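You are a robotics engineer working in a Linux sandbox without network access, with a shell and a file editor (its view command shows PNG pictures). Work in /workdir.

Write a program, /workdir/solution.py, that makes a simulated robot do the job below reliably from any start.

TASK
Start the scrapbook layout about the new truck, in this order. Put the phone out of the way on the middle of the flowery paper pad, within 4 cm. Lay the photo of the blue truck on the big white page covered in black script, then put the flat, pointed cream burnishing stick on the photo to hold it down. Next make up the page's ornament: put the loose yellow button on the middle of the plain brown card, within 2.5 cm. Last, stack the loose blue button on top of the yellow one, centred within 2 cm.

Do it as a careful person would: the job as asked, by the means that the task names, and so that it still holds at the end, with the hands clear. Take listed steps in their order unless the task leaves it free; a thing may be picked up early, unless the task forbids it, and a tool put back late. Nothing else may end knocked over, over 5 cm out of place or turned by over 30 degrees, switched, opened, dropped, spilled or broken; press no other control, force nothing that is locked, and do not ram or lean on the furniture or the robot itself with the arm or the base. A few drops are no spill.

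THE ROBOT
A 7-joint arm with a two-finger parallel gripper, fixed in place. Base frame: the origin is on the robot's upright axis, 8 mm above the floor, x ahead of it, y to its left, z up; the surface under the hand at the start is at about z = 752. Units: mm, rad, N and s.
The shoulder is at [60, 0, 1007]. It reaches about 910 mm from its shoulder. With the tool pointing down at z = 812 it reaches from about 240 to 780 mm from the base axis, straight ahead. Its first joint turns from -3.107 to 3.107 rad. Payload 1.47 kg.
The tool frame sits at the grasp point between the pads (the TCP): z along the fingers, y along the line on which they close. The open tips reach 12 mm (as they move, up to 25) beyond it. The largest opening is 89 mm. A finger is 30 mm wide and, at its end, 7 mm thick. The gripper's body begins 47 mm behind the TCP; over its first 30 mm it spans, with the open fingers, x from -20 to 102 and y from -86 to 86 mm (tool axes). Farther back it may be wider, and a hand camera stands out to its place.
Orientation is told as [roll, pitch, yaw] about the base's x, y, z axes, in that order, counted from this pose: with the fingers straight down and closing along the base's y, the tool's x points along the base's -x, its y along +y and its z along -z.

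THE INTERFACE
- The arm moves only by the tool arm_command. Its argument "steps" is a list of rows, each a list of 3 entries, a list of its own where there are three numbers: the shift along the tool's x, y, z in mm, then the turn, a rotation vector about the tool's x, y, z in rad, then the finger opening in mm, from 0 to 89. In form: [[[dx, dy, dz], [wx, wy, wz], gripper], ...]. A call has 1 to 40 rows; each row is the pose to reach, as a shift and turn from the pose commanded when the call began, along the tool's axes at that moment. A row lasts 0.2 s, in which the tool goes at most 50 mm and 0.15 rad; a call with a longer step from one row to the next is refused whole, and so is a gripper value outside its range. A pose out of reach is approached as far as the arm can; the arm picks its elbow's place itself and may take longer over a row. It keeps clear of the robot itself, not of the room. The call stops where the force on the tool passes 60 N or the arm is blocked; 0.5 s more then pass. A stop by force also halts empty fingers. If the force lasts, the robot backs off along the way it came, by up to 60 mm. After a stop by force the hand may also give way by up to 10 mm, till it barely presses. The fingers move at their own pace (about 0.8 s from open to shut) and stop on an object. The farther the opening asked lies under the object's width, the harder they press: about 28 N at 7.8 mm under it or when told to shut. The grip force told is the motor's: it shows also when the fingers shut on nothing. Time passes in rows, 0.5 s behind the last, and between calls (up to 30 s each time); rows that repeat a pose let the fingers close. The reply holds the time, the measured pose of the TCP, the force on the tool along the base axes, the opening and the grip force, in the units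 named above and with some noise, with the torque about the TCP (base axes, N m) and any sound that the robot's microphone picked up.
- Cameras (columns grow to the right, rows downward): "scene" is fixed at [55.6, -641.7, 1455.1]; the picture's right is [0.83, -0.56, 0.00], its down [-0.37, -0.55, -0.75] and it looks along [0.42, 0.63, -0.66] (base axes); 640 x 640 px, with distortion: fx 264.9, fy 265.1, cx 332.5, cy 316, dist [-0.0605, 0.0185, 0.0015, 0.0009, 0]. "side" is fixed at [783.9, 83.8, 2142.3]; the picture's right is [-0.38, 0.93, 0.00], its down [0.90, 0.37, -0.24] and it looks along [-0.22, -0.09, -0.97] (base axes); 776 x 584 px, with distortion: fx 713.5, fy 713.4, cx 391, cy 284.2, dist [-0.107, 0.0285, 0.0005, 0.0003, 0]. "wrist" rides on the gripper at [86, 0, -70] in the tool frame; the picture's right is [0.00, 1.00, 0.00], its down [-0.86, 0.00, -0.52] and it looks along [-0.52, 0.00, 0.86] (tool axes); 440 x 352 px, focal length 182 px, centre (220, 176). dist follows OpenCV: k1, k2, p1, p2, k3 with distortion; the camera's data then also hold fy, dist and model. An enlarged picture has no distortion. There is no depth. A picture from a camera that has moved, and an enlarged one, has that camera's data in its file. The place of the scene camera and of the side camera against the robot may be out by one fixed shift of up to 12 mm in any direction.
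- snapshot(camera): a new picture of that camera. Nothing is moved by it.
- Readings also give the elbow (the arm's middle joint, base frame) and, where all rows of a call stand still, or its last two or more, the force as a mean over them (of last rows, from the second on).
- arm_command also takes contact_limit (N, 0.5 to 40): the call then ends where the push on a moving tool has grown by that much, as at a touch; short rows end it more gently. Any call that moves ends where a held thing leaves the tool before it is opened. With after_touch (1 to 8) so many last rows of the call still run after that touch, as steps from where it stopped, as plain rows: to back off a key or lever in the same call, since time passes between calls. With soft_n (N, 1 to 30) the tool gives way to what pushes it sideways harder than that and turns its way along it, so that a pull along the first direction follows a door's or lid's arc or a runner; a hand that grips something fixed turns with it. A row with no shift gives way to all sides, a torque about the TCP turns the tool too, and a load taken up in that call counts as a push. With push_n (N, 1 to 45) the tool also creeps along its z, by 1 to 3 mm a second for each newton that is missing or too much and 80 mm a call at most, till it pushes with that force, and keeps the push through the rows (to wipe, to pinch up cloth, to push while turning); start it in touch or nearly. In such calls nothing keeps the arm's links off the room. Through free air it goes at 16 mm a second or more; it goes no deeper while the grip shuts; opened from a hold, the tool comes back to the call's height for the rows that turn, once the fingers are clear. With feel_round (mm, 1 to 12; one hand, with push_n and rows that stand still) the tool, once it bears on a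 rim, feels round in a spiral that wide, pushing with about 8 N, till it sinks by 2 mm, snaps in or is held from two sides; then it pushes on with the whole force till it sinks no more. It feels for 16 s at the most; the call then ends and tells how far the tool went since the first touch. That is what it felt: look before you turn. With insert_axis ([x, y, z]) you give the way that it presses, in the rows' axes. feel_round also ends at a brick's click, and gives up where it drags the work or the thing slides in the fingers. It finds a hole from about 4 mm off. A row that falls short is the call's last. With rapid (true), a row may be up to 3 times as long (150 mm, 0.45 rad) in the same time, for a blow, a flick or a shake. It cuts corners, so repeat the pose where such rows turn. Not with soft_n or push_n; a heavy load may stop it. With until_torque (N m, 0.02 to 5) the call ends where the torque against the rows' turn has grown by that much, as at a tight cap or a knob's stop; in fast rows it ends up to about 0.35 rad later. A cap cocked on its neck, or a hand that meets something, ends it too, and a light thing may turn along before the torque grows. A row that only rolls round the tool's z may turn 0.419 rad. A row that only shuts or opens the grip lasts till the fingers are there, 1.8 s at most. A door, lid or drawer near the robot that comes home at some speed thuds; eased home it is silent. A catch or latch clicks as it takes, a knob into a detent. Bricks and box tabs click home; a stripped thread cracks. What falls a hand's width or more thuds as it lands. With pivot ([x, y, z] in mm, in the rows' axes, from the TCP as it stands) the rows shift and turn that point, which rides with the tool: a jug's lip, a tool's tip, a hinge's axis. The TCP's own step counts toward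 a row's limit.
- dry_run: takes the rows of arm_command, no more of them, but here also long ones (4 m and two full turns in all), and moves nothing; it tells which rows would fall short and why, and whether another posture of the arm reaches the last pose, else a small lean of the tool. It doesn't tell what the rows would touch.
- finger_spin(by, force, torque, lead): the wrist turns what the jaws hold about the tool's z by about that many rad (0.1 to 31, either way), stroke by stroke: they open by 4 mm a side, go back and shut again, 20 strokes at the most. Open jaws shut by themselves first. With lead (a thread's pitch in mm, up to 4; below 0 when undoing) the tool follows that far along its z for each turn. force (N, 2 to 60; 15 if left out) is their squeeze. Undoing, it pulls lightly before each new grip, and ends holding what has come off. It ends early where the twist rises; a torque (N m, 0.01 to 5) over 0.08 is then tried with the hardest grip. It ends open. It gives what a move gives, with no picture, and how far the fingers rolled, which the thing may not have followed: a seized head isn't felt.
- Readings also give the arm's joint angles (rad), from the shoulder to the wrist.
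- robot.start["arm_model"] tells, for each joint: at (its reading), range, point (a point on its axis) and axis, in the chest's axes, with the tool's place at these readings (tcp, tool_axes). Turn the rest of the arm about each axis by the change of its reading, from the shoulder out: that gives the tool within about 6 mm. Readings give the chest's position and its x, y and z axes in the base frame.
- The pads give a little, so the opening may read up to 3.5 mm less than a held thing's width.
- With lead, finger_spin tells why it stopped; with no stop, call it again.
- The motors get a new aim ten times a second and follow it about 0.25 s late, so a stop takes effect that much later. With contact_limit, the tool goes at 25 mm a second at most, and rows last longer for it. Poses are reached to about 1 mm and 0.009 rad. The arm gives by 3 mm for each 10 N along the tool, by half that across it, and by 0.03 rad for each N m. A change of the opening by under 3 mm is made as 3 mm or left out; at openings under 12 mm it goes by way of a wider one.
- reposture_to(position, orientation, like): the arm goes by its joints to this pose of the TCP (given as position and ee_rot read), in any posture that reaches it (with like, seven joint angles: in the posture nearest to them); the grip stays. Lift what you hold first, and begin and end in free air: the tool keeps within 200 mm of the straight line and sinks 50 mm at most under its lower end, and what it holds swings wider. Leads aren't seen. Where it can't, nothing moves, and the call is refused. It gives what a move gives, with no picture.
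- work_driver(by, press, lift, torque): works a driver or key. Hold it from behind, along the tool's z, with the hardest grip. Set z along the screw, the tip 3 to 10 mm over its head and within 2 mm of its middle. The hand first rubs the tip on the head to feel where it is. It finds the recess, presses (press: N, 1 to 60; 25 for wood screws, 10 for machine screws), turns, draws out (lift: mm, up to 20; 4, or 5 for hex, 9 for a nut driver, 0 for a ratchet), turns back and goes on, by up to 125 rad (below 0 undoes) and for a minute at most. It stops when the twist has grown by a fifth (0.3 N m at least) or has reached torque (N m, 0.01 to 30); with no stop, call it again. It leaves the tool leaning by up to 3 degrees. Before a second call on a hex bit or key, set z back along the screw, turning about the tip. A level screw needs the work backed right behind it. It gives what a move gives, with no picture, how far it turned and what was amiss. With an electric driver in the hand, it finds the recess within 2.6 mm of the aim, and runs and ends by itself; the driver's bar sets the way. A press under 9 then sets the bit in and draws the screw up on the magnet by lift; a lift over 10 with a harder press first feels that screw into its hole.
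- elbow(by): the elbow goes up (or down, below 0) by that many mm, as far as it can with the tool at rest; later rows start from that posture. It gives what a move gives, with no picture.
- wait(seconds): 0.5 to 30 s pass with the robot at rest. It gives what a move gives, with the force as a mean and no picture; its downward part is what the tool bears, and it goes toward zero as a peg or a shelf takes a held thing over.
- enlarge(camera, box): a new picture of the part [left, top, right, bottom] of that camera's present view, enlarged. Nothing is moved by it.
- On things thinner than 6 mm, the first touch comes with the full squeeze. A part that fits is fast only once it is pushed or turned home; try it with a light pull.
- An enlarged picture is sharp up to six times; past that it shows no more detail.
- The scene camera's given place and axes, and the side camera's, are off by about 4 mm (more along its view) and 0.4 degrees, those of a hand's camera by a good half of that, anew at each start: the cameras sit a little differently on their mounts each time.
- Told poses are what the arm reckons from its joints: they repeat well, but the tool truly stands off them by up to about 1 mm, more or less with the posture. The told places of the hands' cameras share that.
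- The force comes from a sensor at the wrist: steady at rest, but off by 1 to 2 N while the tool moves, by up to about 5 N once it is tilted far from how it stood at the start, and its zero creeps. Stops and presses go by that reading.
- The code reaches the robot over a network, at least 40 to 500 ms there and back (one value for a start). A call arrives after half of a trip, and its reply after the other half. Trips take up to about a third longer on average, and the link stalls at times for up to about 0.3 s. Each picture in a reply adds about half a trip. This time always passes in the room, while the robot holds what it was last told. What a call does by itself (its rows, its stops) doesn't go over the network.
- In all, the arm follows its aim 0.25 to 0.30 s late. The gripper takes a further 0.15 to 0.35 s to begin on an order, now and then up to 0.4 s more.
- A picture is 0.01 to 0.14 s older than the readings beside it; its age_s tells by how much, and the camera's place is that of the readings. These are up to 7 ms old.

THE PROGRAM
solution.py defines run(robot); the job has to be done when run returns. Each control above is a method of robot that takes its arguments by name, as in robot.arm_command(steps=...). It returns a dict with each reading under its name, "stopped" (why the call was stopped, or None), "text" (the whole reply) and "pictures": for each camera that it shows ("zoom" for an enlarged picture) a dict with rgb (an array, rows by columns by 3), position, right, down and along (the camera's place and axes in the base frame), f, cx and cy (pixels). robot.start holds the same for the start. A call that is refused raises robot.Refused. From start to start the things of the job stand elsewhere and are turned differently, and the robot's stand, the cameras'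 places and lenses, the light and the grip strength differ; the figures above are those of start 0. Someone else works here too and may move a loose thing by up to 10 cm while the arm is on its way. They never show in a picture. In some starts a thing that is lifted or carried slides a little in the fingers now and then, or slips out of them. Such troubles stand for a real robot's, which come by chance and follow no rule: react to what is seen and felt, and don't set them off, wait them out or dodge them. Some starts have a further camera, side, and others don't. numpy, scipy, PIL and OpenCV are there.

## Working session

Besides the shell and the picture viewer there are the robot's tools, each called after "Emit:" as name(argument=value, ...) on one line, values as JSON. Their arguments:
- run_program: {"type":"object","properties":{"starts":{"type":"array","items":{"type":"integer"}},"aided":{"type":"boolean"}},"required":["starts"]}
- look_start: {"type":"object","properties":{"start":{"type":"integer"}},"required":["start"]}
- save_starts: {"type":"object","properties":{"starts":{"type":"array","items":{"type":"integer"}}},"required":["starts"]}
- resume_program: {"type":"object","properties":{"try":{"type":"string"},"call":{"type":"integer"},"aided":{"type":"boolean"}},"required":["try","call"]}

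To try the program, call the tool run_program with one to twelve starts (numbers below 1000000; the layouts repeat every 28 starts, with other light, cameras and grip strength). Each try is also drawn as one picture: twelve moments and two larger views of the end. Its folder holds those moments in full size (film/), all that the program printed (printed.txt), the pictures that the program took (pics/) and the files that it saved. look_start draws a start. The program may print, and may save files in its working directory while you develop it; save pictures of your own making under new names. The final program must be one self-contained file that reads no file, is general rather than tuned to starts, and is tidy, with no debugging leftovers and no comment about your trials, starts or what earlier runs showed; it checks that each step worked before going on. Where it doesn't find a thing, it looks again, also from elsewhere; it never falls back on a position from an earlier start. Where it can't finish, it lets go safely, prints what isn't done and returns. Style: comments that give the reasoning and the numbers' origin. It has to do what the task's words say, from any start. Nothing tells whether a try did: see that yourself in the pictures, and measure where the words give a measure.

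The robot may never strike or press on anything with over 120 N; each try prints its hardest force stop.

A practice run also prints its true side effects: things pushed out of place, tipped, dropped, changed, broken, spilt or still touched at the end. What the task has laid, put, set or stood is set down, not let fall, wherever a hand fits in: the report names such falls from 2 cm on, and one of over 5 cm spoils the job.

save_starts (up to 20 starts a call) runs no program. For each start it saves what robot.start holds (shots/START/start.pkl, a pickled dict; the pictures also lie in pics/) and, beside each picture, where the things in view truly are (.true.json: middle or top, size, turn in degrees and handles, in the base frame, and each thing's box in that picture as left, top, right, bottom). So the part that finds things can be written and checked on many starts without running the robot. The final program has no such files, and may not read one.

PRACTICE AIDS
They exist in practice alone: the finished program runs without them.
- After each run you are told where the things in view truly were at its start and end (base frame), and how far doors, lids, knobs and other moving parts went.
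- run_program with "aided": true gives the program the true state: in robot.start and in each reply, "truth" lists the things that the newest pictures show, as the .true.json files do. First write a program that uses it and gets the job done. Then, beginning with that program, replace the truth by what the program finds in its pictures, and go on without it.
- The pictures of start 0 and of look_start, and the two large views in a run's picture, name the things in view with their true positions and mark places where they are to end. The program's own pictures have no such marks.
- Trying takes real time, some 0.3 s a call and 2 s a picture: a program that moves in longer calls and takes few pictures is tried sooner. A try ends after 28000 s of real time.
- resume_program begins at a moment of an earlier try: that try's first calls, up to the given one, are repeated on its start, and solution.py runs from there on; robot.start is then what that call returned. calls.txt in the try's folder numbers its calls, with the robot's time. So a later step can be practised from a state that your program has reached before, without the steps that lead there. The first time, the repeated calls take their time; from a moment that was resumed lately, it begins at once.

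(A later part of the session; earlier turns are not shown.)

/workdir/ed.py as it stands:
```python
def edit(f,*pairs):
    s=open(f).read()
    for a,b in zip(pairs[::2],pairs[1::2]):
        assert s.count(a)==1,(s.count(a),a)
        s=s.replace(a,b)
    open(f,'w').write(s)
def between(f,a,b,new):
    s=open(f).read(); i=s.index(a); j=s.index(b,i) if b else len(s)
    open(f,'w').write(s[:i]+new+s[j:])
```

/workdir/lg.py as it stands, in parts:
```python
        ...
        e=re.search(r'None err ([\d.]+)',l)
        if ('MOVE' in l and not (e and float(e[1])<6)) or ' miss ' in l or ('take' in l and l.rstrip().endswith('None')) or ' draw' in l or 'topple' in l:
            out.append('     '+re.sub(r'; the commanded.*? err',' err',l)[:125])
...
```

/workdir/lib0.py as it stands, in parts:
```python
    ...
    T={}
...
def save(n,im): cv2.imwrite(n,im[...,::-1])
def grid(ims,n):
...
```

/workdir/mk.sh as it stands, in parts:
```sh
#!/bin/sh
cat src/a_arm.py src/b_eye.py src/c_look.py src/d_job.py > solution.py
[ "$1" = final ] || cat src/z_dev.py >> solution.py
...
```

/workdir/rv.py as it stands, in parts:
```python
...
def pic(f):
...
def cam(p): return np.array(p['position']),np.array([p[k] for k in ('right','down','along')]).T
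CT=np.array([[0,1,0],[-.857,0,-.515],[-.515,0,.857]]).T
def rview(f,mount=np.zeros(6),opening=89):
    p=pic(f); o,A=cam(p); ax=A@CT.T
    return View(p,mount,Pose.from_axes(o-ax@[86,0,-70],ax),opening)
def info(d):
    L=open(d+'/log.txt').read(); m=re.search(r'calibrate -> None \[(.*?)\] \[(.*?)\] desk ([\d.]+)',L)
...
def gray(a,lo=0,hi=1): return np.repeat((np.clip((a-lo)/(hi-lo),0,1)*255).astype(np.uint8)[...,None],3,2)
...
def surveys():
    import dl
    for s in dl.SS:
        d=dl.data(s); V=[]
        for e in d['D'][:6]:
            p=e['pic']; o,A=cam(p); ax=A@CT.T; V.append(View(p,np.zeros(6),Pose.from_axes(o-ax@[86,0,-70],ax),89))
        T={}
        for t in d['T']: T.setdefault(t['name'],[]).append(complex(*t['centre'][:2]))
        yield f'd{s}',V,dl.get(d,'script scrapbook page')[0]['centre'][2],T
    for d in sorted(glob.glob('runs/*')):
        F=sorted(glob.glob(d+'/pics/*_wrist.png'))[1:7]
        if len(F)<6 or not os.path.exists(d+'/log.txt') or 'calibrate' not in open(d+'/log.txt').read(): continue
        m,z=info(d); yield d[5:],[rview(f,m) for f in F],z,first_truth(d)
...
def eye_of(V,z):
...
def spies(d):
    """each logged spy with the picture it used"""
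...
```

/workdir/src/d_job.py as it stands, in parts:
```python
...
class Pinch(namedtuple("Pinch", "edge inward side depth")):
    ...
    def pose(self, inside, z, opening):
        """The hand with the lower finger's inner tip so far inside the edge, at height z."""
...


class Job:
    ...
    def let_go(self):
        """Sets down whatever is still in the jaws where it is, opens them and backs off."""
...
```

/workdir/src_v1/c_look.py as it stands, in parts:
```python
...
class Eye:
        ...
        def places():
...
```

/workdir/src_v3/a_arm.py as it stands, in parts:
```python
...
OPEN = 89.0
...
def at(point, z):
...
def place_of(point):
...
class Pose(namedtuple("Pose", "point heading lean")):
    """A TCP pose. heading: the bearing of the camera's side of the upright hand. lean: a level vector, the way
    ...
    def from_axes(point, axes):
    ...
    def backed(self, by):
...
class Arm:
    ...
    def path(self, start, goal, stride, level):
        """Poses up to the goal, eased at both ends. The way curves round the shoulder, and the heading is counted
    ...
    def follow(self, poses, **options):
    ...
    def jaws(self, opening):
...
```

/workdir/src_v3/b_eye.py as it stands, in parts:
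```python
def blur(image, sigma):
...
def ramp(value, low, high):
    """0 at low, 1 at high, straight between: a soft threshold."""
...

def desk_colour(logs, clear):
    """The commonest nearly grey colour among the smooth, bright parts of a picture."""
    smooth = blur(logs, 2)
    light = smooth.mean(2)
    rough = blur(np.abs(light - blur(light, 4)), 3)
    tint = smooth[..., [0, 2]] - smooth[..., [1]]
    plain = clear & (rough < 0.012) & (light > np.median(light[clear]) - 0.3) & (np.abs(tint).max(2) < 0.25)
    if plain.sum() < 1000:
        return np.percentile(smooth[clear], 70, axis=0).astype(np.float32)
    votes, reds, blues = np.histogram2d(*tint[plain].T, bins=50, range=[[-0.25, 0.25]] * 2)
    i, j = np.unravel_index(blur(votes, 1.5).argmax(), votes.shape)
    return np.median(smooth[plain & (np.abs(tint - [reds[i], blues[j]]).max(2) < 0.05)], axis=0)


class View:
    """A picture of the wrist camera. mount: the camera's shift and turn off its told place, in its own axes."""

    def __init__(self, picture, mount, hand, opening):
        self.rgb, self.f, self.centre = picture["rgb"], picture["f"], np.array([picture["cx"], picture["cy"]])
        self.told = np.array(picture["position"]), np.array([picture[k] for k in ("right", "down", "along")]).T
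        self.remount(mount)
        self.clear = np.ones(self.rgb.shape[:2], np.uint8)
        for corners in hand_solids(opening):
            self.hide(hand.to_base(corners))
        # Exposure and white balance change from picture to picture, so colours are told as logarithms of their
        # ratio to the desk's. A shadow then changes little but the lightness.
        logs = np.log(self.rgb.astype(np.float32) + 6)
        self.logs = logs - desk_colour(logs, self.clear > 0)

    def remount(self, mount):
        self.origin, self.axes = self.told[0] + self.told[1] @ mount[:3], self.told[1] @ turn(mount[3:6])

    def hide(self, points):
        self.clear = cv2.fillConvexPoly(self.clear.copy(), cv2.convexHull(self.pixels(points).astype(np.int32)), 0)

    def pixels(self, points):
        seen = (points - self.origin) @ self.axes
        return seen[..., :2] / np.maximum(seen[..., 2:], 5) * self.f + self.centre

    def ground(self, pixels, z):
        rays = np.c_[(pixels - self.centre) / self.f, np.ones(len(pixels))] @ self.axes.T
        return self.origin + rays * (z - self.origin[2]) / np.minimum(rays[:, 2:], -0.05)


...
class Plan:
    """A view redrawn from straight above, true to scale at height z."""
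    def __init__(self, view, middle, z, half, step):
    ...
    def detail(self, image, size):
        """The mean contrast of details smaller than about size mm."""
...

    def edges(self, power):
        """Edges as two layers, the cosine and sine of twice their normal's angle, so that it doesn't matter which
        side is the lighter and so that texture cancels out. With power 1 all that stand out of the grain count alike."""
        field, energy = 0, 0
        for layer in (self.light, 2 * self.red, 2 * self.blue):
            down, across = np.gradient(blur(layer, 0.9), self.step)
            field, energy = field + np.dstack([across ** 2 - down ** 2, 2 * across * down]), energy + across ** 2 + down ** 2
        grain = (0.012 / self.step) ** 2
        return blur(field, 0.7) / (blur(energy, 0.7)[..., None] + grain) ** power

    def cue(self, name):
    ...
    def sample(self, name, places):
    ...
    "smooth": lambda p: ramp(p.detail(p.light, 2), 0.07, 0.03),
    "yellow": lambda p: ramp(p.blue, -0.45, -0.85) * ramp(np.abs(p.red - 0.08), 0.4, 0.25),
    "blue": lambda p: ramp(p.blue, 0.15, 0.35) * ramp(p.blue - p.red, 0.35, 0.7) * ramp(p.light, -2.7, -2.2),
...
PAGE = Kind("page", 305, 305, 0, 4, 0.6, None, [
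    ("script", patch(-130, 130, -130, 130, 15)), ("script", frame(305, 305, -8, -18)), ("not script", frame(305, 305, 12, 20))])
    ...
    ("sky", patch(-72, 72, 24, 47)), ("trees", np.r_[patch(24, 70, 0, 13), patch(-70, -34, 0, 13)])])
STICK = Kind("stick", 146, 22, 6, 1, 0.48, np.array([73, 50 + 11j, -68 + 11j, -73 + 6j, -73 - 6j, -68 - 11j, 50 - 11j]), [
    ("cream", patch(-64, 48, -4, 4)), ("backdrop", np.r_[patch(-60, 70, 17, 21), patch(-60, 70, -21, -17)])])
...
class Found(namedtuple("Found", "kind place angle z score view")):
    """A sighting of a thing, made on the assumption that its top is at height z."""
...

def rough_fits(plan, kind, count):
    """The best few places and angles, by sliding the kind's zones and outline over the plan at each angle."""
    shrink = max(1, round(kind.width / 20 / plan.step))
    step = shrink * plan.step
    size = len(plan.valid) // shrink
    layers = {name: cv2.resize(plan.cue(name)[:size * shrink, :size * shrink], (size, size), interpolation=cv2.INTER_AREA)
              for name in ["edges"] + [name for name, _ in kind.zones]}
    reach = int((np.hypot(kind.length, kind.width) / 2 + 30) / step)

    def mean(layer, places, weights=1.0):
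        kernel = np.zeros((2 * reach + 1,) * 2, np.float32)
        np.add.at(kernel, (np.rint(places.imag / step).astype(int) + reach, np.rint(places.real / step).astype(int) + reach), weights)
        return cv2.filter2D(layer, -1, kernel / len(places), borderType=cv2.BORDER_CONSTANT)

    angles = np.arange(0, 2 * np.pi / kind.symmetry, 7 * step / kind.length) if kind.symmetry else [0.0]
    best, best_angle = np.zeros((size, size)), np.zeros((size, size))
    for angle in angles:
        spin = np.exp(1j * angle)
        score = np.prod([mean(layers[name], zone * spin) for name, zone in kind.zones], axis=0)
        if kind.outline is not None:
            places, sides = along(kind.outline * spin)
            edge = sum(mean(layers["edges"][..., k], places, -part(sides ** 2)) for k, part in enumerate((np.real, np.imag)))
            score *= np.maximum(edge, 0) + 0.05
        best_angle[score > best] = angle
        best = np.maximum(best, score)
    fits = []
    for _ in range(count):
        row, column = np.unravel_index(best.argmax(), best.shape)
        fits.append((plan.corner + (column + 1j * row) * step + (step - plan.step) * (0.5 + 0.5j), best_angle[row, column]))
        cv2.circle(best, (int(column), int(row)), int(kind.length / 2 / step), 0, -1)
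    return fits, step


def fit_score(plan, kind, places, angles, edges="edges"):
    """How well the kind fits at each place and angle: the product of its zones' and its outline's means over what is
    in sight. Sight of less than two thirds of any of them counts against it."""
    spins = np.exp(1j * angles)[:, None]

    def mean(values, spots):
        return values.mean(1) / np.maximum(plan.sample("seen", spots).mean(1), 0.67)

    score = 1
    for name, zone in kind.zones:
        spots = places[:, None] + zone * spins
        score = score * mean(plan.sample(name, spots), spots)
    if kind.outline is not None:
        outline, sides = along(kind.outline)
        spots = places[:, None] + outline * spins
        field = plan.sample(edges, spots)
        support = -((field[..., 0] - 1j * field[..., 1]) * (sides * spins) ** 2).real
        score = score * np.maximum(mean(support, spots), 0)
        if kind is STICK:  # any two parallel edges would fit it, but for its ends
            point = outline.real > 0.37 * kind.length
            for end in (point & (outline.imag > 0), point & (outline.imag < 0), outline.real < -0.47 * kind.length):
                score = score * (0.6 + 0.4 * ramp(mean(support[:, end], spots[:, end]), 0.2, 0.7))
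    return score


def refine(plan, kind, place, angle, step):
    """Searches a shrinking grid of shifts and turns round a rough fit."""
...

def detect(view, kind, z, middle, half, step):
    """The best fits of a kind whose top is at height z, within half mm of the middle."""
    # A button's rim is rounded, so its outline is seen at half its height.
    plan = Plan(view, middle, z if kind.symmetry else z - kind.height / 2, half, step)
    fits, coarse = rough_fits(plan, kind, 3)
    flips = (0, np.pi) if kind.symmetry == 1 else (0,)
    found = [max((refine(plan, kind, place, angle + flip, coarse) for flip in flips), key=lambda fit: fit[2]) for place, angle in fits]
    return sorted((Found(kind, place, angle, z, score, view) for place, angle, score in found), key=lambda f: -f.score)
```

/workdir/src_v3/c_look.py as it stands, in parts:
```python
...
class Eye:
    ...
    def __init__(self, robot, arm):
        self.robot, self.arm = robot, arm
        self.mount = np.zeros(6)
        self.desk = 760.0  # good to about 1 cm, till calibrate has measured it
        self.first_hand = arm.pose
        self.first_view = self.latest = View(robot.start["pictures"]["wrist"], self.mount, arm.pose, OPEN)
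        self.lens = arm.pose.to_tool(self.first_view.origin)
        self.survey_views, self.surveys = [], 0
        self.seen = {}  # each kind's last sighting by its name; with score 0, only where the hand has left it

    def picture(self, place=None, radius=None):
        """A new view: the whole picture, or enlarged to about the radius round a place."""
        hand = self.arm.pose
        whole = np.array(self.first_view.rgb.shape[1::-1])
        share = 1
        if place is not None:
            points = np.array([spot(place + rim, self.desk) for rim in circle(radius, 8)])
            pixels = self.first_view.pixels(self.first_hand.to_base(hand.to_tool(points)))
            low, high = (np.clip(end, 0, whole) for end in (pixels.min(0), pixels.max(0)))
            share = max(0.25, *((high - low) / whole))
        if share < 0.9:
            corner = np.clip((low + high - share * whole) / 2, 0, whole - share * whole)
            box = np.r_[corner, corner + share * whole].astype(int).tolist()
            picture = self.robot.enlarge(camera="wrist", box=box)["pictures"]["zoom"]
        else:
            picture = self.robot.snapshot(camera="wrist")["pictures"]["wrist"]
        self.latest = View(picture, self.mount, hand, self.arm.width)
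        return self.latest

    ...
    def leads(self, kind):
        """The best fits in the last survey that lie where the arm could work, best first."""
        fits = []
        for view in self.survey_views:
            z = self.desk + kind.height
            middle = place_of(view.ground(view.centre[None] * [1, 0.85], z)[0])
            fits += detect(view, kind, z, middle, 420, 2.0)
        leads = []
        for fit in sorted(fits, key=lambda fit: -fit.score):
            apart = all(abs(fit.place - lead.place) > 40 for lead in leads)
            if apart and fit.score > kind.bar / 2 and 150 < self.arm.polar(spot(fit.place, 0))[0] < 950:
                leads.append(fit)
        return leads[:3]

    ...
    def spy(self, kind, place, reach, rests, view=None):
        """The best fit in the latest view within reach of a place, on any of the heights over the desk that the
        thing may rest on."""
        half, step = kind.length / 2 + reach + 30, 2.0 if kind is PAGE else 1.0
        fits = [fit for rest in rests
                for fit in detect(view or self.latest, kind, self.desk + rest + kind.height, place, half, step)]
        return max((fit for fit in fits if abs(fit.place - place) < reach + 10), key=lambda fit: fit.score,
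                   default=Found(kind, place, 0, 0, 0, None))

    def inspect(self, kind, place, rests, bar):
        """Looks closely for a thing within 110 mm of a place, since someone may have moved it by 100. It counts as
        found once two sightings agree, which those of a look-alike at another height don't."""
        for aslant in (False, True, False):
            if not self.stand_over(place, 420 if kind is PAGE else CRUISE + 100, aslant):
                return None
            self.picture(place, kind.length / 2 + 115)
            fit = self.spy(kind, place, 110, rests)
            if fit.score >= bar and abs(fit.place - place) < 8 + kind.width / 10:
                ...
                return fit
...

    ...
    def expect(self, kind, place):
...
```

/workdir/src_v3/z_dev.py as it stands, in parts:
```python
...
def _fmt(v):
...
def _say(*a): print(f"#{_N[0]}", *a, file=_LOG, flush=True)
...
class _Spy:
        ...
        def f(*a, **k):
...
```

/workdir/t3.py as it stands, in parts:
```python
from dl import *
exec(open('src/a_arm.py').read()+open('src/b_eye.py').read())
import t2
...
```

View /workdir/v/a.png

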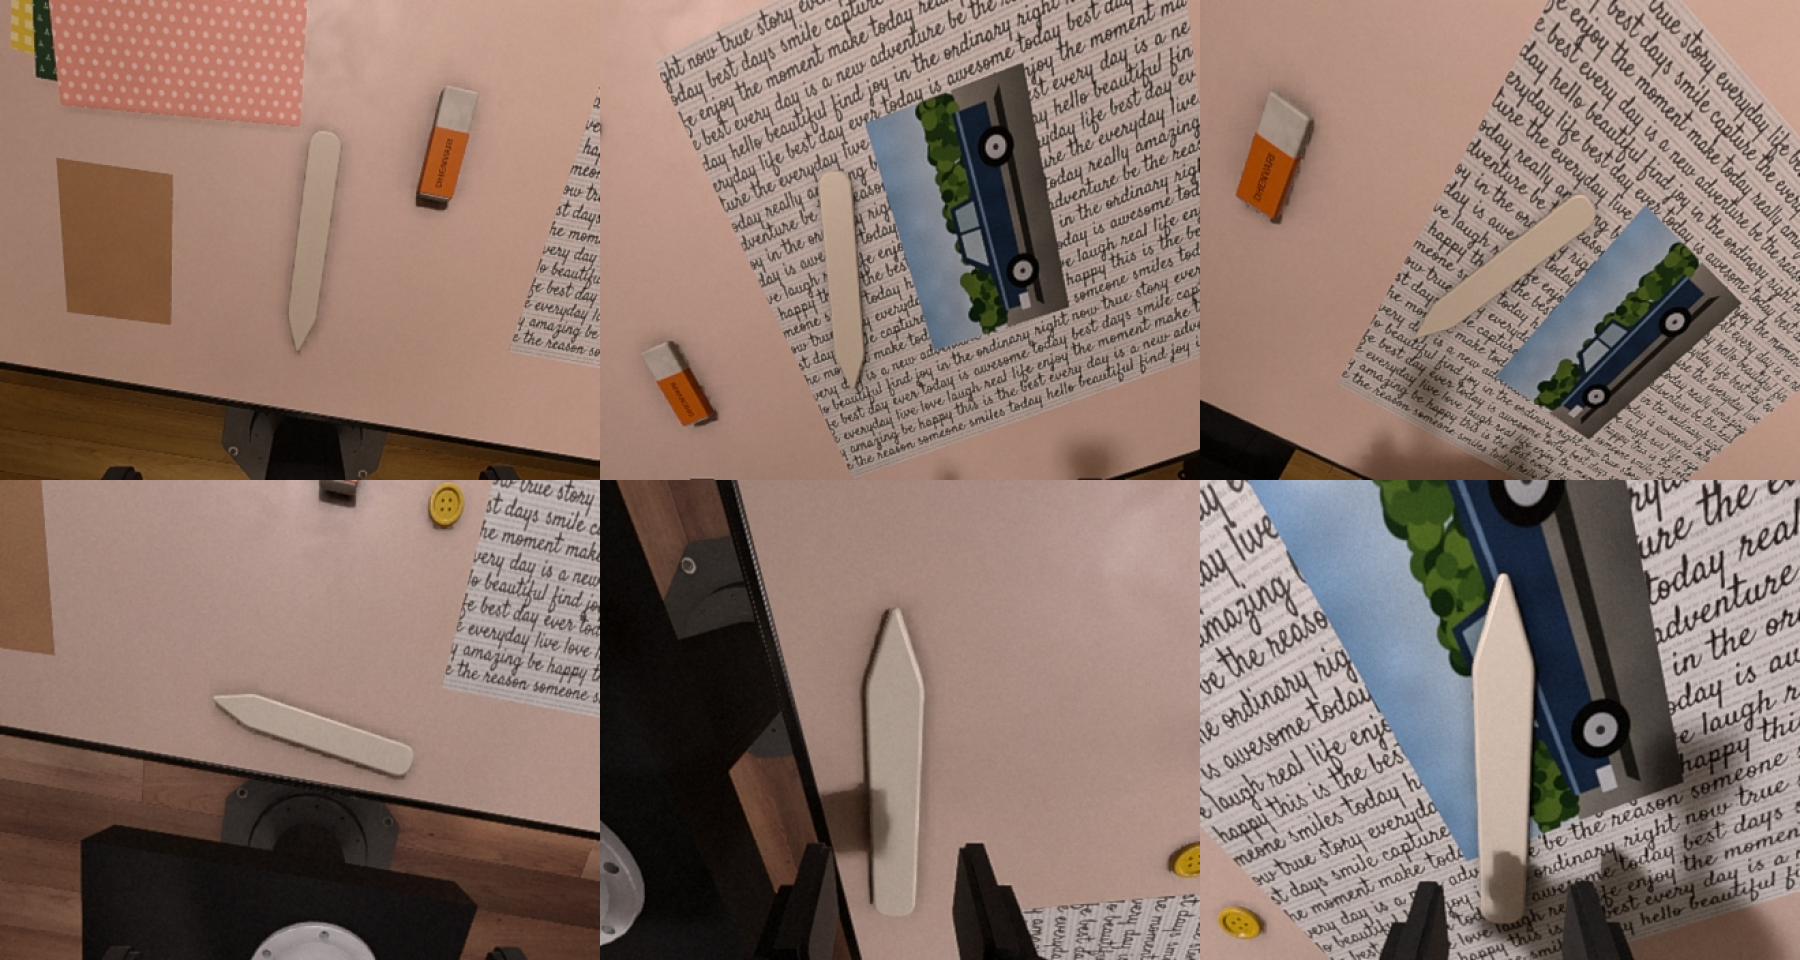

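```bash
cd /workdir && cat > t22.py <<'E'
from rv import *
ims=[]
for d,ns in (('runs/032_start17',(87,)),('runs/032_start18',(96,))):
    m,z=info(d)
    for s in spies(d):
        if s['n'] in ns and s['kind'] is STICK:
            v=rview(s['f'],m,89 if s['reach']>20 else 38)
            p=Plan(v,s['got'],z+6,110,1.0)
            print(np.log(v.rgb[0,0]+6.)-v.logs[0,0], [np.round(x[110,110],2) for x in (p.light,p.red,p.blue)])
            print([(f.place,f.score) for f in detect(v,STICK,z+6,s['place'],73+s['reach']+30,1.0)])
            ims+=[gray(p.light*p.valid,-1.5,.7),gray(p.red,-.3,.3),gray(p.blue,-.3,.3),gray(p.cue('cream'))]
save('v/a.png',grid([cv2.resize(i,(330,330)) for i in ims],4))
E
python t22.py
```

```text
[5.18115515 4.96277428 4.85091308] [np.float32(0.05), np.float32(-0.07), np.float32(-0.01)]
[(np.complex128(547.0630197754358-149.03186505794972j), 0.25441726712960233), (np.complex128(396.2486498184105-288.61538924984353j), 0.0765922543516518), (np.complex128(489.99267715441675-84.00626973446666j), 0.05457009733911593)]
[4.96727013 5.0855156  5.21319495] [np.float32(0.14), np.float32(0.22), np.float32(-0.2)]
[(np.complex128(490.0312572959546-155.5553626892061j), 0.18871732527433513), (np.complex128(541.5264233684863-155.00058099453875j), 0.06082794164104495), (np.complex128(416.89827970938836-153.6544547589286j), 0.044426693005485754)]
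```

View /workdir/v/a.png

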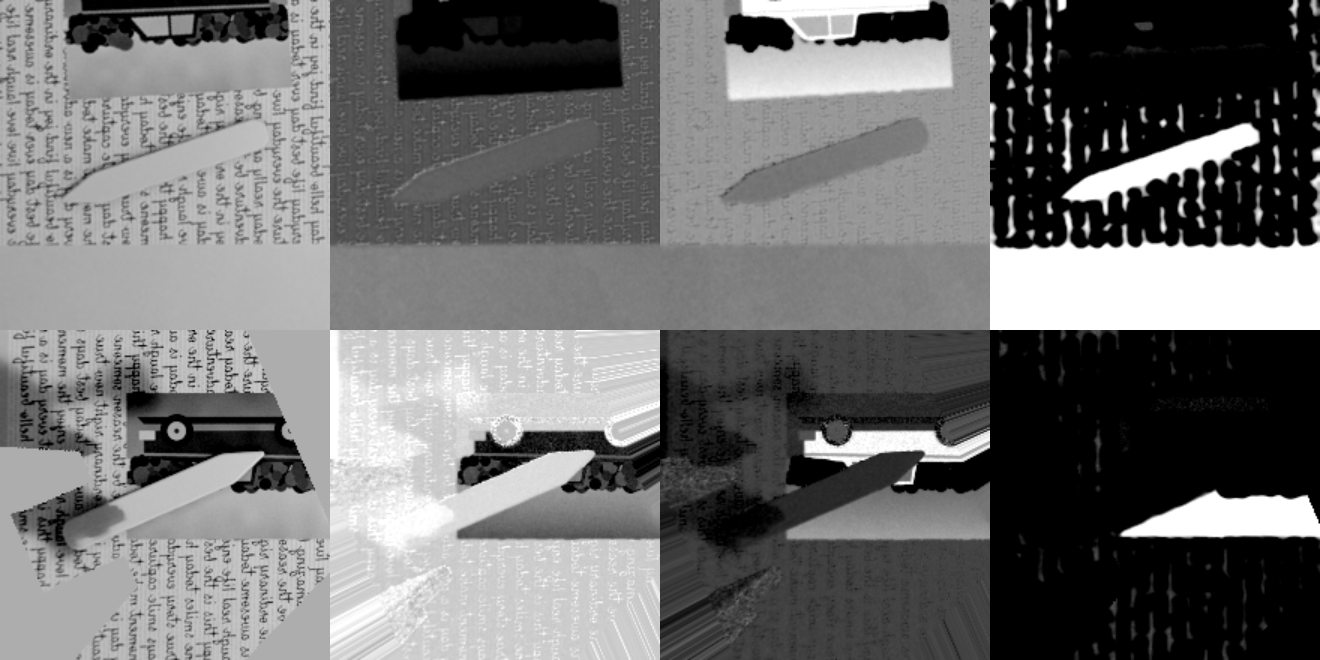

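```bash
cd /workdir && cat > t23.py <<'E'
from rv import *
from multiprocessing import Pool
def one(d):
    if not os.path.exists(d+'/log.txt') or 'calibrate' not in open(d+'/log.txt').read(): return
    F=sorted(f for f in glob.glob(d+'/pics/*.png') if '/000_' not in f)
    T=[]
    for f in F:
        v=rview(f); c=np.log(v.rgb[0,0]+6.)-v.logs[0,0]; T.append([c[1],c[0]-c[1],c[2]-c[1]])
    T=np.array(T); m=np.median(T[:6],0); D=T-m; dev=np.hypot(D[:,1],D[:,2]); o=np.argsort(-dev)[:3]
    return f"{d[5:]:13s} {np.round(m,2)} L[{D[:,0].min():.2f},{D[:,0].max():.2f}] sv{dev[:6].max():.2f} med{np.median(dev):.2f} "+' '.join(f"{i}:{D[i,1]:.2f},{D[i,2]:.2f}" for i in o)
seen={}
for d in sorted(glob.glob('runs/*')):
    if os.path.exists(d+'/log.txt') and 'calibrate' in open(d+'/log.txt').read(): seen[d.split('_')[1]]=d
for r in Pool(4).map(one,list(seen.values())):
    if r: print(r)
E
nproc; python t23.py
```

```text
2
numpy/_core/fromnumeric.py:3860: RuntimeWarning: Mean of empty slice.
  return _methods._mean(a, axis=axis, dtype=dtype,
numpy/_core/_methods.py:144: RuntimeWarning: invalid value encountered in scalar divide
  ret = ret.dtype.type(ret / rcount)
numpy/_core/fromnumeric.py:3860: RuntimeWarning: Mean of empty slice.
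  return _methods._mean(a, axis=axis, dtype=dtype,
numpy/_core/_methods.py:144: RuntimeWarning: invalid value encountered in scalar divide
  ret = ret.dtype.type(ret / rcount)
numpy/_core/fromnumeric.py:3860: RuntimeWarning: Mean of empty slice.
  return _methods._mean(a, axis=axis, dtype=dtype,
numpy/_core/_methods.py:144: RuntimeWarning: invalid value encountered in scalar divide
  ret = ret.dtype.type(ret / rcount)
multiprocessing.pool.RemoteTraceback: 
"""
Traceback (most recent call last):
  File "/workdir/t23.py", line 9, in one
    T=np.array(T); m=np.median(T[:6],0); D=T-m; dev=np.hypot(D[:,1],D[:,2]); o=np.argsort(-dev)[:3]
                                                             ~^^^^^
IndexError: too many indices for array: array is 1-dimensional, but 2 were indexed
"""

The above exception was the direct cause of the following exception:

Traceback (most recent call last):
  File "/workdir/t23.py", line 14, in <module>
    for r in Pool(4).map(one,list(seen.values())):
             ~~~~~~~~~~~^^^^^^^^^^^^^^^^^^^^^^^^^
IndexError: too many indices for array: array is 1-dimensional, but 2 were indexed
```

```bash
cd /workdir && for d in runs/*; do n=$(ls $d/pics 2>/dev/null | wc -l); [ $n -gt 10 ] && echo -n "${d#runs/}:$n "; done; echo; df -h /workdir | tail -1; du -sh runs data; sed -i 's/    T=\[\]/    T=[]\n    if len(F)<10: return/' t23.py; python t23.py
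```

```text
019_start19:82 019_start2:84 019_start23:84 019_start7:96 020_start2:22 022_start1:102 022_start10:96 022_start3:78 022_start4:138 022_start5:116 022_start6:104 022_start9:128 023_start10:14 025_start10:44 026_start10:38 031_start11:80 031_start12:86 031_start13:80 031_start15:80 031_start9:80 032_start16:80 032_start17:162 032_start18:80 032_start20:80 032_start21:80 
/dev/vda        252G  2.2G   80G   3% /
486M	runs
69M	data
019_start19   [ 5.18  0.03 -0.02] L[-0.20,0.21] sv0.01 med0.08 12:0.03,-0.09 11:0.03,-0.08 17:0.03,-0.08
019_start23   [ 5.08  0.2  -0.09] L[-0.20,0.27] sv0.01 med0.08 25:-0.04,-0.08 24:-0.04,-0.08 32:-0.04,-0.08
019_start7    [ 5.16  0.18 -0.04] L[-0.59,0.26] sv0.01 med0.11 31:-0.05,-0.10 32:-0.07,-0.09 40:-0.07,-0.09
019_start2    [4.97 0.09 0.01] L[-0.25,0.58] sv0.00 med0.03 8:-0.18,0.00 34:0.03,-0.03 29:0.03,-0.03
022_start1    [ 4.98  0.02 -0.14] L[-0.27,0.28] sv0.01 med0.03 8:-0.00,0.08 18:0.03,-0.02 19:0.03,-0.02
022_start10   [ 4.93  0.03 -0.09] L[-0.44,0.30] sv0.01 med0.09 34:0.13,-0.06 39:0.13,-0.05 8:0.10,-0.02
022_start3    [ 5.03  0.19 -0.14] L[-0.11,0.43] sv0.01 med0.06 7:-0.35,0.15 8:-0.16,0.08 9:-0.16,0.08
022_start4    [ 5.1   0.05 -0.1 ] L[-0.26,0.23] sv0.03 med0.05 7:0.02,0.05 30:-0.05,-0.01 45:0.04,0.03
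022_start5    [ 5.01  0.2  -0.08] L[-0.12,0.56] sv0.02 med0.01 7:-0.22,0.08 6:-0.03,0.02 12:-0.02,0.01
022_start6    [ 5.06  0.07 -0.03] L[-0.26,0.16] sv0.01 med0.09 6:-0.02,0.13 23:0.07,0.08 24:0.07,0.07
031_start9    [ 5.03  0.15 -0.04] L[-0.46,0.21] sv0.03 med0.02 9:0.08,-0.06 6:-0.09,-0.01 10:-0.09,-0.01
031_start11   [ 5.25  0.15 -0.1 ] L[-0.50,0.16] sv0.01 med0.15 26:0.24,-0.29 31:0.24,-0.28 33:0.10,0.12
031_start12   [ 5.04  0.1  -0.12] L[-0.52,0.23] sv0.02 med0.13 34:0.14,0.05 10:0.06,0.12 23:0.07,0.11
031_start13   [ 4.84  0.17 -0.05] L[-0.15,0.20] sv0.08 med0.02 0:0.07,0.03 3:0.07,0.02 1:-0.06,-0.02
031_start15   [ 5.04  0.21 -0.09] L[-0.22,0.32] sv0.02 med0.09 6:-0.14,-0.01 10:-0.12,-0.01 7:-0.12,-0.01
032_start16   [ 5.2   0.14 -0.14] L[-0.53,0.24] sv0.02 med0.01 25:-0.03,0.01 30:-0.03,0.01 6:-0.02,0.02
032_start17   [ 4.99  0.16 -0.12] L[-0.36,0.40] sv0.01 med0.05 38:-0.24,0.03 74:-0.24,0.03 50:-0.24,0.03
032_start18   [ 5.05  0.23 -0.08] L[-0.07,0.33] sv0.02 med0.06 23:-0.35,0.21 27:-0.35,0.21 31:-0.35,0.21
032_start20   [ 4.91  0.15 -0.01] L[-0.10,0.32] sv0.01 med0.05 31:-0.04,-0.04 26:-0.04,-0.04 10:-0.05,-0.03
032_start21   [ 4.85  0.22 -0.09] L[-0.81,0.46] sv0.01 med0.03 26:0.22,-0.32 31:0.22,-0.31 8:-0.19,0.13
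```

```bash
cd /workdir && cat > t24.py <<'E'
from rv import *
import matplotlib
E
cat > t24.py <<'E'
from rv import *
for d in sys.argv[1:]:
    F=sorted(f for f in glob.glob('runs/'+d+'/pics/*.png') if '/000_' not in f or 'wrist' in f)
    T=[]
    for f in F:
        v=rview(f); c=np.log(v.rgb[0,0]+6.)-v.logs[0,0]; T.append([c[1],c[0]-c[1],c[2]-c[1]])
    T=np.rint(np.array(T)*100).astype(int)
    print(d); print(' r',*T[:,1]); print(' b',*T[:,2])
E
python t24.py 031_start11 031_start12 031_start13 019_start7 022_start10
```

```text
031_start11
 r 15 15 15 14 15 16 15 22 23 14 14 21 25 24 24 25 24 24 25 22 24 25 21 25 24 25 16 39 25 24 25 25 39 25 25 17 16 25
 b -10 -10 -10 -10 -10 -10 -11 2 1 -1 -1 2 2 1 1 2 1 2 1 2 2 1 2 1 2 1 -11 -39 1 1 2 1 -38 1 2 2 2 1
031_start12
 r 11 10 9 11 10 10 10 15 16 17 17 16 16 17 17 16 17 17 17 16 17 17 16 18 17 17 17 17 16 11 19 18 16 16 18 23 18 16 17 16 18
 b -12 -12 -12 -14 -12 -13 -13 0 -1 -2 -2 -1 -2 -2 -2 -2 -2 -2 -1 -2 -2 -2 -2 -2 -1 -2 -1 -1 -2 -13 -4 -3 -2 -2 -3 -7 -3 -2 -2 -2 -3
031_start13
 r 24 25 11 11 24 12 22 14 16 18 19 16 18 17 17 18 18 18 18 18 18 17 18 17 17 18 16 16 17 17 19 16 16 17 18 18 18 17
 b -2 -2 -7 -6 -3 -6 -4 -5 -4 -6 -7 -4 -6 -6 -6 -6 -6 -7 -5 -6 -7 -6 -6 -6 -6 -6 -7 -6 -6 -5 -6 -7 -7 -6 -6 -6 -6 -6
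019_start7
 r 18 18 19 18 19 19 18 11 12 12 11 12 12 12 12 12 12 12 12 12 12 12 12 12 12 12 11 12 12 12 12 18 13 11 11 12 12 12 12 12 15 11 12 12 12 11
 b -4 -4 -4 -4 -5 -5 -4 -12 -13 -13 -11 -13 -13 -13 -13 -13 -13 -12 -13 -13 -13 -13 -13 -12 -13 -13 -13 -12 -13 -13 -13 -4 -15 -13 -13 -13 -13 -13 -12 -12 -14 -13 -13 -13 -13 -13
022_start10
 r 4 3 3 3 3 3 4 10 12 13 11 12 12 12 11 12 12 12 12 12 11 12 12 11 12 11 12 12 11 12 11 12 12 12 3 16 12 12 12 3 16 12 12 12 12 12
 b -10 -9 -9 -9 -9 -10 -10 -9 -10 -11 -9 -10 -11 -11 -10 -10 -10 -10 -11 -10 -10 -10 -11 -10 -10 -10 -10 -10 -10 -10 -10 -10 -10 -10 -10 -16 -11 -10 -10 -10 -15 -11 -10 -10 -10 -11
```

```bash
cd /workdir && cat t13.py t14.py && python - <<'E'
from ed import *
between('src/b_eye.py','def desk_colour','class View','''def desk_colour(logs, clear, votes):
    """The desk's tint, a reddish grey, is the commonest among the smooth, bright parts of a camera's pictures. Each
    picture adds its votes to those of the earlier ones, since a close view may show little or none of the desk."""
    smooth = blur(logs, 2)
    light = smooth.mean(2)
    rough = blur(np.abs(light - blur(light, 4)), 3)
    tint = smooth - smooth[..., [1]]
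    plain = clear & (rough < 0.012) & (light > np.median(light[clear]) - 0.3)
    fresh, reds, blues = np.histogram2d(*tint[plain].T[::2], bins=votes.shape, range=[[-0.1, 0.4], [-0.25, 0.25]])
    votes += fresh
    i, j = np.unravel_index(blur(votes, 1.5).argmax(), votes.shape)
    usual = np.array([reds[i], 0, blues[j]], np.float32)
    desk = plain & (np.abs(tint - usual).max(2) < 0.05)
    return np.median(smooth[desk], axis=0) if desk.sum() > 1000 else usual + np.percentile(smooth[clear, 1], 70)


''')
edit('src/b_eye.py','def __init__(self, picture, mount, hand, opening):','def __init__(self, picture, mount, hand, opening, votes):',
'desk_colour(logs, self.clear > 0)','desk_colour(logs, self.clear > 0, votes)',
'''# Exposure and white balance change from picture to picture, so colours are told as logarithms of their
        # ratio to the desk's.''','''# Exposure and colour cast differ between pictures, so colours are told as logarithms of their ratio
        # to the desk's.''')
edit('src/c_look.py','''        self.first_hand = arm.pose
        self.first_view = self.latest = View(robot.start["pictures"]["wrist"], self.mount, arm.pose, OPEN)
''','''        self.votes = {name: np.zeros((50, 50)) for name in ("wrist", "zoom")}  # enlargements have a cast of their own
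        self.first_hand = arm.pose
        self.first_view = View(robot.start["pictures"]["wrist"], self.mount, arm.pose, OPEN, self.votes["wrist"])
        self.latest = self.first_view
''','''            picture = self.robot.enlarge(camera="wrist", box=box)["pictures"]["zoom"]
        else:
            picture = self.robot.snapshot(camera="wrist")["pictures"]["wrist"]
        self.latest = View(picture, self.mount, hand, self.arm.width)
''','''            name, reply = "zoom", self.robot.enlarge(camera="wrist", box=box)
        else:
            name, reply = "wrist", self.robot.snapshot(camera="wrist")
        self.latest = View(reply["pictures"][name], self.mount, hand, self.arm.width, self.votes[name])
''')
edit('rv.py','''def rview(f,mount=np.zeros(6),opening=89):
    p=pic(f); o,A=cam(p); ax=A@CT.T
    return View(p,mount,Pose.from_axes(o-ax@[86,0,-70],ax),opening)
''','''_V={}
def _view(f,mount,opening,votes):
    p=pic(f); o,A=cam(p); ax=A@CT.T
    return View(p,mount,Pose.from_axes(o-ax@[86,0,-70],ax),opening,votes)
def rview(f,mount=np.zeros(6),opening=89):
    if f not in _V:
        votes=np.zeros((50,50))
        for g in sorted(glob.glob(os.path.dirname(f)+'/*_'+f.split('_')[-1])):
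            _V[g]=votes.copy(); _view(g,mount,89,votes)
    return _view(f,mount,opening,_V[f].copy())
''','''V=[]
''','''V=[]; votes=np.zeros((50,50))
''','Pose.from_axes(o-ax@[86,0,-70],ax),89))','Pose.from_axes(o-ax@[86,0,-70],ax),89,votes))')
E
python t24.py 031_start11 031_start13 032_start18 032_start21 022_start3
```

```text
from rv import *
K=[globals()[k] for k in sys.argv[1:]]
for n,V,z,T in surveys():
    e=eye_of(V,z); o=[]
    for k in K:
        L=e.leads(k); t=T[NAMES[k.name]][0]
        g=[l for l in L if abs(l.place-t)<25]; b=[l.score for l in L if abs(l.place-t)>=25 and (k is not PAGE or abs(l.place-t)>200)]
        o.append(f"{k.name} {g[0].score if g else 0:.2f} e{abs(g[0].place-t) if g else 0:.0f} / {max(b,default=0):.2f}")
    print(n,' | '.join(o))
from rv import *
K=[globals()[k] for k in sys.argv[2:]]
for d in sorted(glob.glob(f'runs/{sys.argv[1]}*')):
    if not os.path.exists(d+'/log.txt') or 'calibrate' not in open(d+'/log.txt').read(): continue
    m,z=info(d); e=eye_of([],z); o=[]
    for s in [s for s in spies(d) if any(s['kind'] is k for k in K) and not s['under']][:12]:
        f=e.spy(s['kind'],s['place'],s['reach'],s['rests'],rview(s['f'],m))
        o.append(f"{s['score']:.2f}>{f.score:.2f}({f.place.real:.0f},{f.place.imag:.0f})")
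    if o: print(d[5:],' '.join(o))
031_start11
 r 15 15 15 14 15 16 15 22 23 26 26 22 26 24 24 26 26 26 26 26 26 26 26 26 25 25 16 26 26 25 26 26 27 26 26 26 26 26
 b -10 -10 -10 -11 -10 -10 -11 2 1 1 1 2 1 1 1 1 1 1 1 1 1 1 1 1 1 1 -11 0 1 1 1 1 0 1 1 1 1 1
031_start13
 r 27 27 27 27 25 28 28 14 16 18 19 16 18 17 17 18 18 18 18 18 18 17 18 17 17 18 16 16 17 17 19 16 16 17 18 18 18 17
 b -3 -3 -2 -4 -3 -3 -4 -5 -4 -6 -7 -4 -6 -6 -6 -6 -6 -7 -5 -6 -7 -6 -6 -6 -6 -6 -7 -6 -6 -5 -6 -7 -7 -6 -6 -6 -6 -6
032_start18
 r 24 23 23 23 22 24 23 16 16 18 18 16 17 18 17 17 18 18 17 17 18 18 17 18 18 18 18 18 18 18 18 18 18 18 18 18 18 18
 b -10 -8 -8 -9 -8 -10 -10 -4 -5 -7 -8 -5 -7 -6 -6 -7 -7 -7 -7 -7 -7 -7 -7 -8 -8 -8 -8 -8 -8 -8 -8 -8 -8 -8 -8 -8 -8 -8
032_start21
 r 23 22 22 23 22 22 23 20 22 25 25 24 24 24 23 24 25 25 25 24 25 25 25 26 23 23 25 27 27 23 24 26 27 27 24 24 25 27
 b -9 -8 -9 -11 -10 -9 -9 -6 -6 -7 -8 -8 -7 -7 -6 -7 -7 -8 -7 -7 -8 -8 -7 -9 -7 -7 -10 -9 -9 -7 -7 -8 -9 -9 -7 -7 -7 -9
022_start3
 r 20 19 18 19 19 19 20 16 17 17 18 18 18 18 18 19 19 18 19 19 19 19 19 17 19 18 18 19 18 18 19 18 19 18 19 19 18
 b -14 -14 -13 -15 -14 -15 -14 -8 -8 -8 -9 -8 -7 -7 -8 -8 -9 -8 -8 -9 -9 -8 -9 -8 -8 -9 -9 -9 -8 -8 -9 -9 -9 -8 -8 -8 -9
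```

```bash
cd /workdir && python - <<'E'
from ed import *
edit('src/b_eye.py','''        support = -((field[..., 0] - 1j * field[..., 1]) * (sides * spins) ** 2).real
''','''        support = -((field[..., 0] - 1j * field[..., 1]) * (sides * spins) ** 2).real
        if kind is STICK:  # on the white page it has hardly an edge, but shows as the place where the letters end
            inward = 1j * sides * spins
            support = np.maximum(support, plan.sample("cream", spots + 4 * inward) * plan.sample("letters", spots - 7 * inward))
''','''    "yellow": lambda''','''    "letters": lambda p: ramp(p.detail(p.light, 2), 0.03, 0.07) * ramp(np.hypot(p.red + 0.1, p.blue - 0.05), 0.3, 0.15),
    "yellow": lambda''')
E
cat > stress.py <<'E'

# ---- stress: lets things fall on the way
_rng = np.random.default_rng(); _drops = Counter(); _convey = Job.convey
def _cv(self, kind, pose, stride):
    arm = self.arm; way = arm.path(arm.pose, pose, stride, True)
    if np.linalg.norm(pose.point - arm.pose.point) > 70 and _drops[kind.name] < DROPS.get(kind.name, 0):
        _drops[kind.name] += 1
        n = int(len(way) * _rng.uniform(*SHARE))
        if not arm.follow(way[:n]):
            arm.opening = min(OPEN, arm.width + 6); arm.follow(way[n:n + 3]); arm.jaws(arm.opening)
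        _say("DROP", kind.name, _fmt(arm.pose))
        self.eye.expect(kind, place_of(arm.pose.backed(-25).point)); self.let_go(); return False
    return _convey(self, kind, pose, stride)
Job.convey = _cv
DROPS = {"phone": 1, "stick": 3, "yellow button": 2, "blue button": 2}; SHARE = (0.25, 0.7)
E
python t14.py 03 STICK
```

```text
031_start11 0.93>0.94(404,68) 0.84>0.86(402,68) 0.64>0.65(549,-252) 0.65>0.65(548,-251)
031_start12 0.88>0.63(353,-19) 0.68>0.74(352,-19) 0.63>0.64(494,-246) 0.63>0.64(494,-246)
031_start13 0.92>0.63(271,108) 0.90>0.52(270,110) 0.63>0.63(452,-208) 0.63>0.64(453,-209)
031_start15 0.91>0.93(306,53) 0.79>0.79(305,52) 0.62>0.63(442,-235) 0.62>0.63(442,-234)
031_start9 0.92>0.92(430,172) 0.86>0.86(430,170) 0.61>0.63(575,-140) 0.62>0.62(575,-140)
032_start16 0.90>0.55(220,323) 0.89>0.89(226,327) 0.64>0.65(578,238) 0.64>0.65(578,237)
032_start17 0.70>0.72(454,68) 0.70>0.47(454,68) 0.25>0.66(548,-149) 0.29>0.67(547,-149) 0.31>0.67(548,-149) 0.26>0.66(548,-149) 0.27>0.67(547,-149) 0.27>0.67(547,-149) 0.38>0.54(509,404) 0.23>0.26(509,390) 0.16>0.52(618,551) 0.18>0.62(531,549)
032_start18 0.61>0.79(283,38) 0.60>0.55(283,37) 0.58>0.66(438,-174) 0.59>0.65(438,-174) 0.00>0.58(438,-174) 0.55>0.65(438,-174) 0.00>0.57(438,-174) 0.57>0.65(438,-174) 0.00>0.58(438,-174) 0.55>0.65(438,-174) 0.00>0.57(438,-174) 0.54>0.65(438,-174)
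032_start20 0.91>0.92(377,142) 0.80>0.85(378,141) 0.62>0.61(462,-170) 0.62>0.61(463,-170)
032_start21 0.80>0.68(322,158) 0.70>0.61(324,157) 0.63>0.63(440,-246) 0.63>0.63(439,-246)
```

```bash
cd /workdir && python - <<'E'
from ed import *
between('src/b_eye.py','        if kind is STICK:  # on the white page','        score = score * np.maximum(mean(support','')
between('src/b_eye.py','    "letters"','    "yellow"','')
E
cat > t25.py <<'E'
from rv import *
base=Plan.edges
def mk(mode,size=7):
    def edges(self,power):
        L=[self.light,2*self.red,2*self.blue]
        k=cv2.getStructuringElement(cv2.MORPH_ELLIPSE,(int(size/self.step)|1,)*2)
        if mode=='open': L[0]=cv2.morphologyEx(self.light,cv2.MORPH_OPEN,k)
        if mode=='col': L[0]=0*L[0]
        w=[1,1,1]
        if mode=='damp': w[0]=1/(1+(blur(np.abs(self.light-blur(self.light,1.5/self.step)),size/self.step)/0.02)**4)
        field, energy = 0, 0
        for layer,ww in zip(L,w):
            down, across = np.gradient(blur(layer, 0.9), self.step); down=down*ww; across=across*ww
            field, energy = field + np.dstack([across ** 2 - down ** 2, 2 * across * down]), energy + across ** 2 + down ** 2
        grain = (0.012 / self.step) ** 2
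        return blur(field, 0.7) / (blur(energy, 0.7)[..., None] + grain) ** power
    return edges
S=[]
for d in sorted(glob.glob('runs/03[12]*')):
    m,z=info(d); L=[s for s in spies(d) if s['kind'] is STICK]
    for s in (L[:4]+L[8:14] if '17' in d else L[:3]): S.append((d[-2:],z,s,rview(s['f'],m,89 if s['reach']>20 else 38)))
print('      ',*[f"{a:>3s}" for a,*_ in S])
for n,f in dict(base=base,open7=mk('open'),open11=mk('open',11),col=mk('col'),damp=mk('damp',8)).items():
    Plan.edges=f; o=[]
    for _,z,s,v in S:
        g=eye_of([],z).spy(STICK,s['place'],s['reach'],s['rests'],v); o.append(f"{g.score*100:2.0f}"+(' ' if abs(g.place-s['got'])<3 else '*'))
    print(f'{n:7s}',*o,flush=True)
E
python t25.py
```

```text
        11  11  11  12  12  12  13  13  13  15  15  15  t9  t9  t9  16  16  16  17  17  17  17  17  17  17  17  17  17  18  18  18  20  20  20  21  21  21
base    93  84  64  89  67  63  90  91  63  91  79  62  92  86  61  90  89  64  71  70  25  29  37  25  21* 18* 27  24* 61  58  55  91  81  62  82  69  62 
open7   93  81  62  89  67  33* 89  74  57  90  78  63  90  85  36* 90  88  64  82  68  43  52* 41  22  39* 17* 28  27  91  48  61  91  80  63  82  72  61 
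open11  93  81  64  89  65  29* 90  74  63  90  78  62  89  85  63  90  84  29* 81* 64  52  50* 32  23  28* 14  29  27  91  47  57  88  85* 63  81  70  60 
col     92  86  57  83  74  33  93  90  50  89  78  58  91  86  47  85  86  30  82* 74* 42  32* 19  15  14* 14  20* 21* 87  80  39  87  89* 41  79  59  49 
Still running in the background as job /tmp/bash_jobs.1000/ee115d4d97fd (pid 3804).
```

```bash
cd /workdir && kill -- -$(cat /tmp/bash_jobs.1000/ee115d4d97fd/pid); python - <<'E'
from ed import *
edit('src/b_eye.py','''        support = -((field[..., 0] - 1j * field[..., 1]) * (sides * spins) ** 2).real
''','''        support = -((field[..., 0] - 1j * field[..., 1]) * (sides * spins) ** 2).real
        if kind is STICK and edges == "edges":  # on the page it has hardly an edge, but the letters end at it
            inward = 1j * sides * spins
            border = plan.sample("cream", spots + 5 * inward) * plan.sample("letters", spots - 5 * inward)
            support = np.maximum(support, border)
''','''    "yellow": lambda''','''    "letters": lambda p: ramp(p.tangle(), 0.015, 0.035),
    "yellow": lambda''','''    def edges(self, power):''','''    def tangle(self):
        """The slope of the lightness in the direction in which it is least: none at a mere edge, much among letters."""
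        down, across = np.gradient(blur(self.light, 0.9), self.step)
        xx, yy, xy = (blur(product, 3 / self.step) for product in (across ** 2, down ** 2, across * down))
        return np.sqrt(np.abs(xx + yy - np.hypot(xx - yy, 2 * xy)) / 2)

    def edges(self, power):''',
'''def rough_fits(plan, kind, count):
    """The best few places and angles, by sliding the kind's zones and outline over the plan at each angle."""
''','''def rough_fits(plan, kind, middle, reach):
    """The best three places and angles, by sliding the kind's zones and outline over the plan at each angle."""
''','''    reach = int((np.hypot(kind.length, kind.width) / 2 + 30) / step)

    def mean(layer, places, weights=1.0):
        kernel = np.zeros((2 * reach + 1,) * 2, np.float32)
        np.add.at(kernel, (np.rint(places.imag / step).astype(int) + reach, np.rint(places.real / step).astype(int) + reach), weights)
''','''    cells = plan.places[::shrink, ::shrink][:size, :size] + (step - plan.step) * (0.5 + 0.5j)
    half = int((np.hypot(kind.length, kind.width) / 2 + 30) / step)

    def mean(layer, places, weights=1.0):
        kernel = np.zeros((2 * half + 1,) * 2, np.float32)
        np.add.at(kernel, tuple(np.rint(part / step).astype(int) + half for part in (places.imag, places.real)), weights)
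''','''    fits = []
    for _ in range(count):
        row, column = np.unravel_index(best.argmax(), best.shape)
        fits.append((plan.corner + (column + 1j * row) * step + (step - plan.step) * (0.5 + 0.5j), best_angle[row, column]))
''','''    best, fits = best * (np.abs(cells - middle) < reach), []
    while best.any() and len(fits) < 3:
        row, column = np.unravel_index(best.argmax(), best.shape)
        fits.append((cells[row, column], best_angle[row, column]))
''','''def detect(view, kind, z, middle, half, step):
    """The best fits of a kind whose top is at height z, within half mm of the middle."""
''','''def detect(view, kind, z, middle, reach, step):
    """The best fits of a kind whose top is at height z, within reach of the middle."""
''','''kind.height / 2, half, step)
    fits, coarse = rough_fits(plan, kind, 3)''','''kind.height / 2, reach + kind.length / 2 + 25, step)
    fits, coarse = rough_fits(plan, kind, middle, reach)''')
between('src/b_eye.py','    found = [max((refine',None,'''    found = [refine(plan, kind, place, angle + flip, coarse) for place, angle in fits for flip in flips]
    return [Found(kind, place, angle, z, score, view) for place, angle, score in found]
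''')
edit('src/c_look.py','detect(view, kind, z, middle, 420, 2.0)','detect(view, kind, z, middle, 380, 2.0)')
between('src/c_look.py','        half, step = kind.length / 2 + reach','    def inspect','''        view, step = view or self.latest, 2.0 if kind is PAGE else 1.0
        fits = [fit for rest in rests for fit in detect(view, kind, self.desk + rest + kind.height, place, reach, step)]
        return max(fits, key=lambda fit: fit.score, default=Found(kind, place, 0, 0, 0, None))

''')
E
cat > t14.py <<'E'
from rv import *
from multiprocessing import Pool
cv2.setNumThreads(1)
K=[globals()[k] for k in sys.argv[2:]]
def one(d):
    if not os.path.exists(d+'/log.txt') or 'calibrate' not in open(d+'/log.txt').read() or len(glob.glob(d+'/pics/*'))<20: return
    m,z=info(d); e=eye_of([],z); o=[]
    for s in [s for s in spies(d) if any(s['kind'] is k for k in K) and not s['under']][:14]:
        f=e.spy(s['kind'],s['place'],s['reach'],s['rests'],rview(s['f'],m,89 if s['reach']>20 else min(89,s['kind'].width+16)))
        o.append(f"{s['score']*100:.0f}>{f.score*100:.0f}"+(f"({abs(f.place-s['got']):.0f}mm)" if abs(f.place-s['got'])>2 else ''))
    if o: return d[5:]+' '+' '.join(o)
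for r in Pool(2).imap(one,sorted(glob.glob(f'runs/{sys.argv[1]}*'))):
    if r: print(r,flush=True)
E
export OMP_NUM_THREADS=1 OPENBLAS_NUM_THREADS=1; time python t14.py 03 STICK
```

```text
031_start11 93>93 84>87 64>67 65>67
031_start12 88>89 68>75 63>67 63>67
031_start13 92>90 90>91 63>67 63>67
031_start15 91>94 79>81 62>67 62>66
031_start9 92>92 86>87 61>67 62>67
032_start16 90>90 89>90 64>67 64>67
032_start17 70>83(2mm) 70>73 25>69(2mm) 29>62 31>70 26>69 27>69(4mm) 27>68 38>47 23>31 16>31(50mm) 18>42(100mm) 26>37 27>39(5mm)
032_start18 61>64 60>70 58>68 59>68 0>61 55>68 0>61 57>67 0>62 55>67 0>60 54>68 0>60 57>68
032_start20 91>92 80>81 62>66 62>66
032_start21 80>85 70>77 63>66 63>67
real	2m26.926s
user	4m34.508s
sys	0m2.106s
```

```bash
cd /workdir && sed -i 's/middle, 380, 2.0/middle, 400, 2.0/' src/c_look.py && sed -i 's/Kind("stick", 146, 22, 6, 1, 0.48/Kind("stick", 146, 22, 6, 1, 0.54/' src/b_eye.py && sed -i "s/or ' draw' in l/or ' draw' in l or 'DROP' in l and len(sys.argv)>2/" lg.py && ./mk.sh dev stress.py
```

```text
(no output)
```

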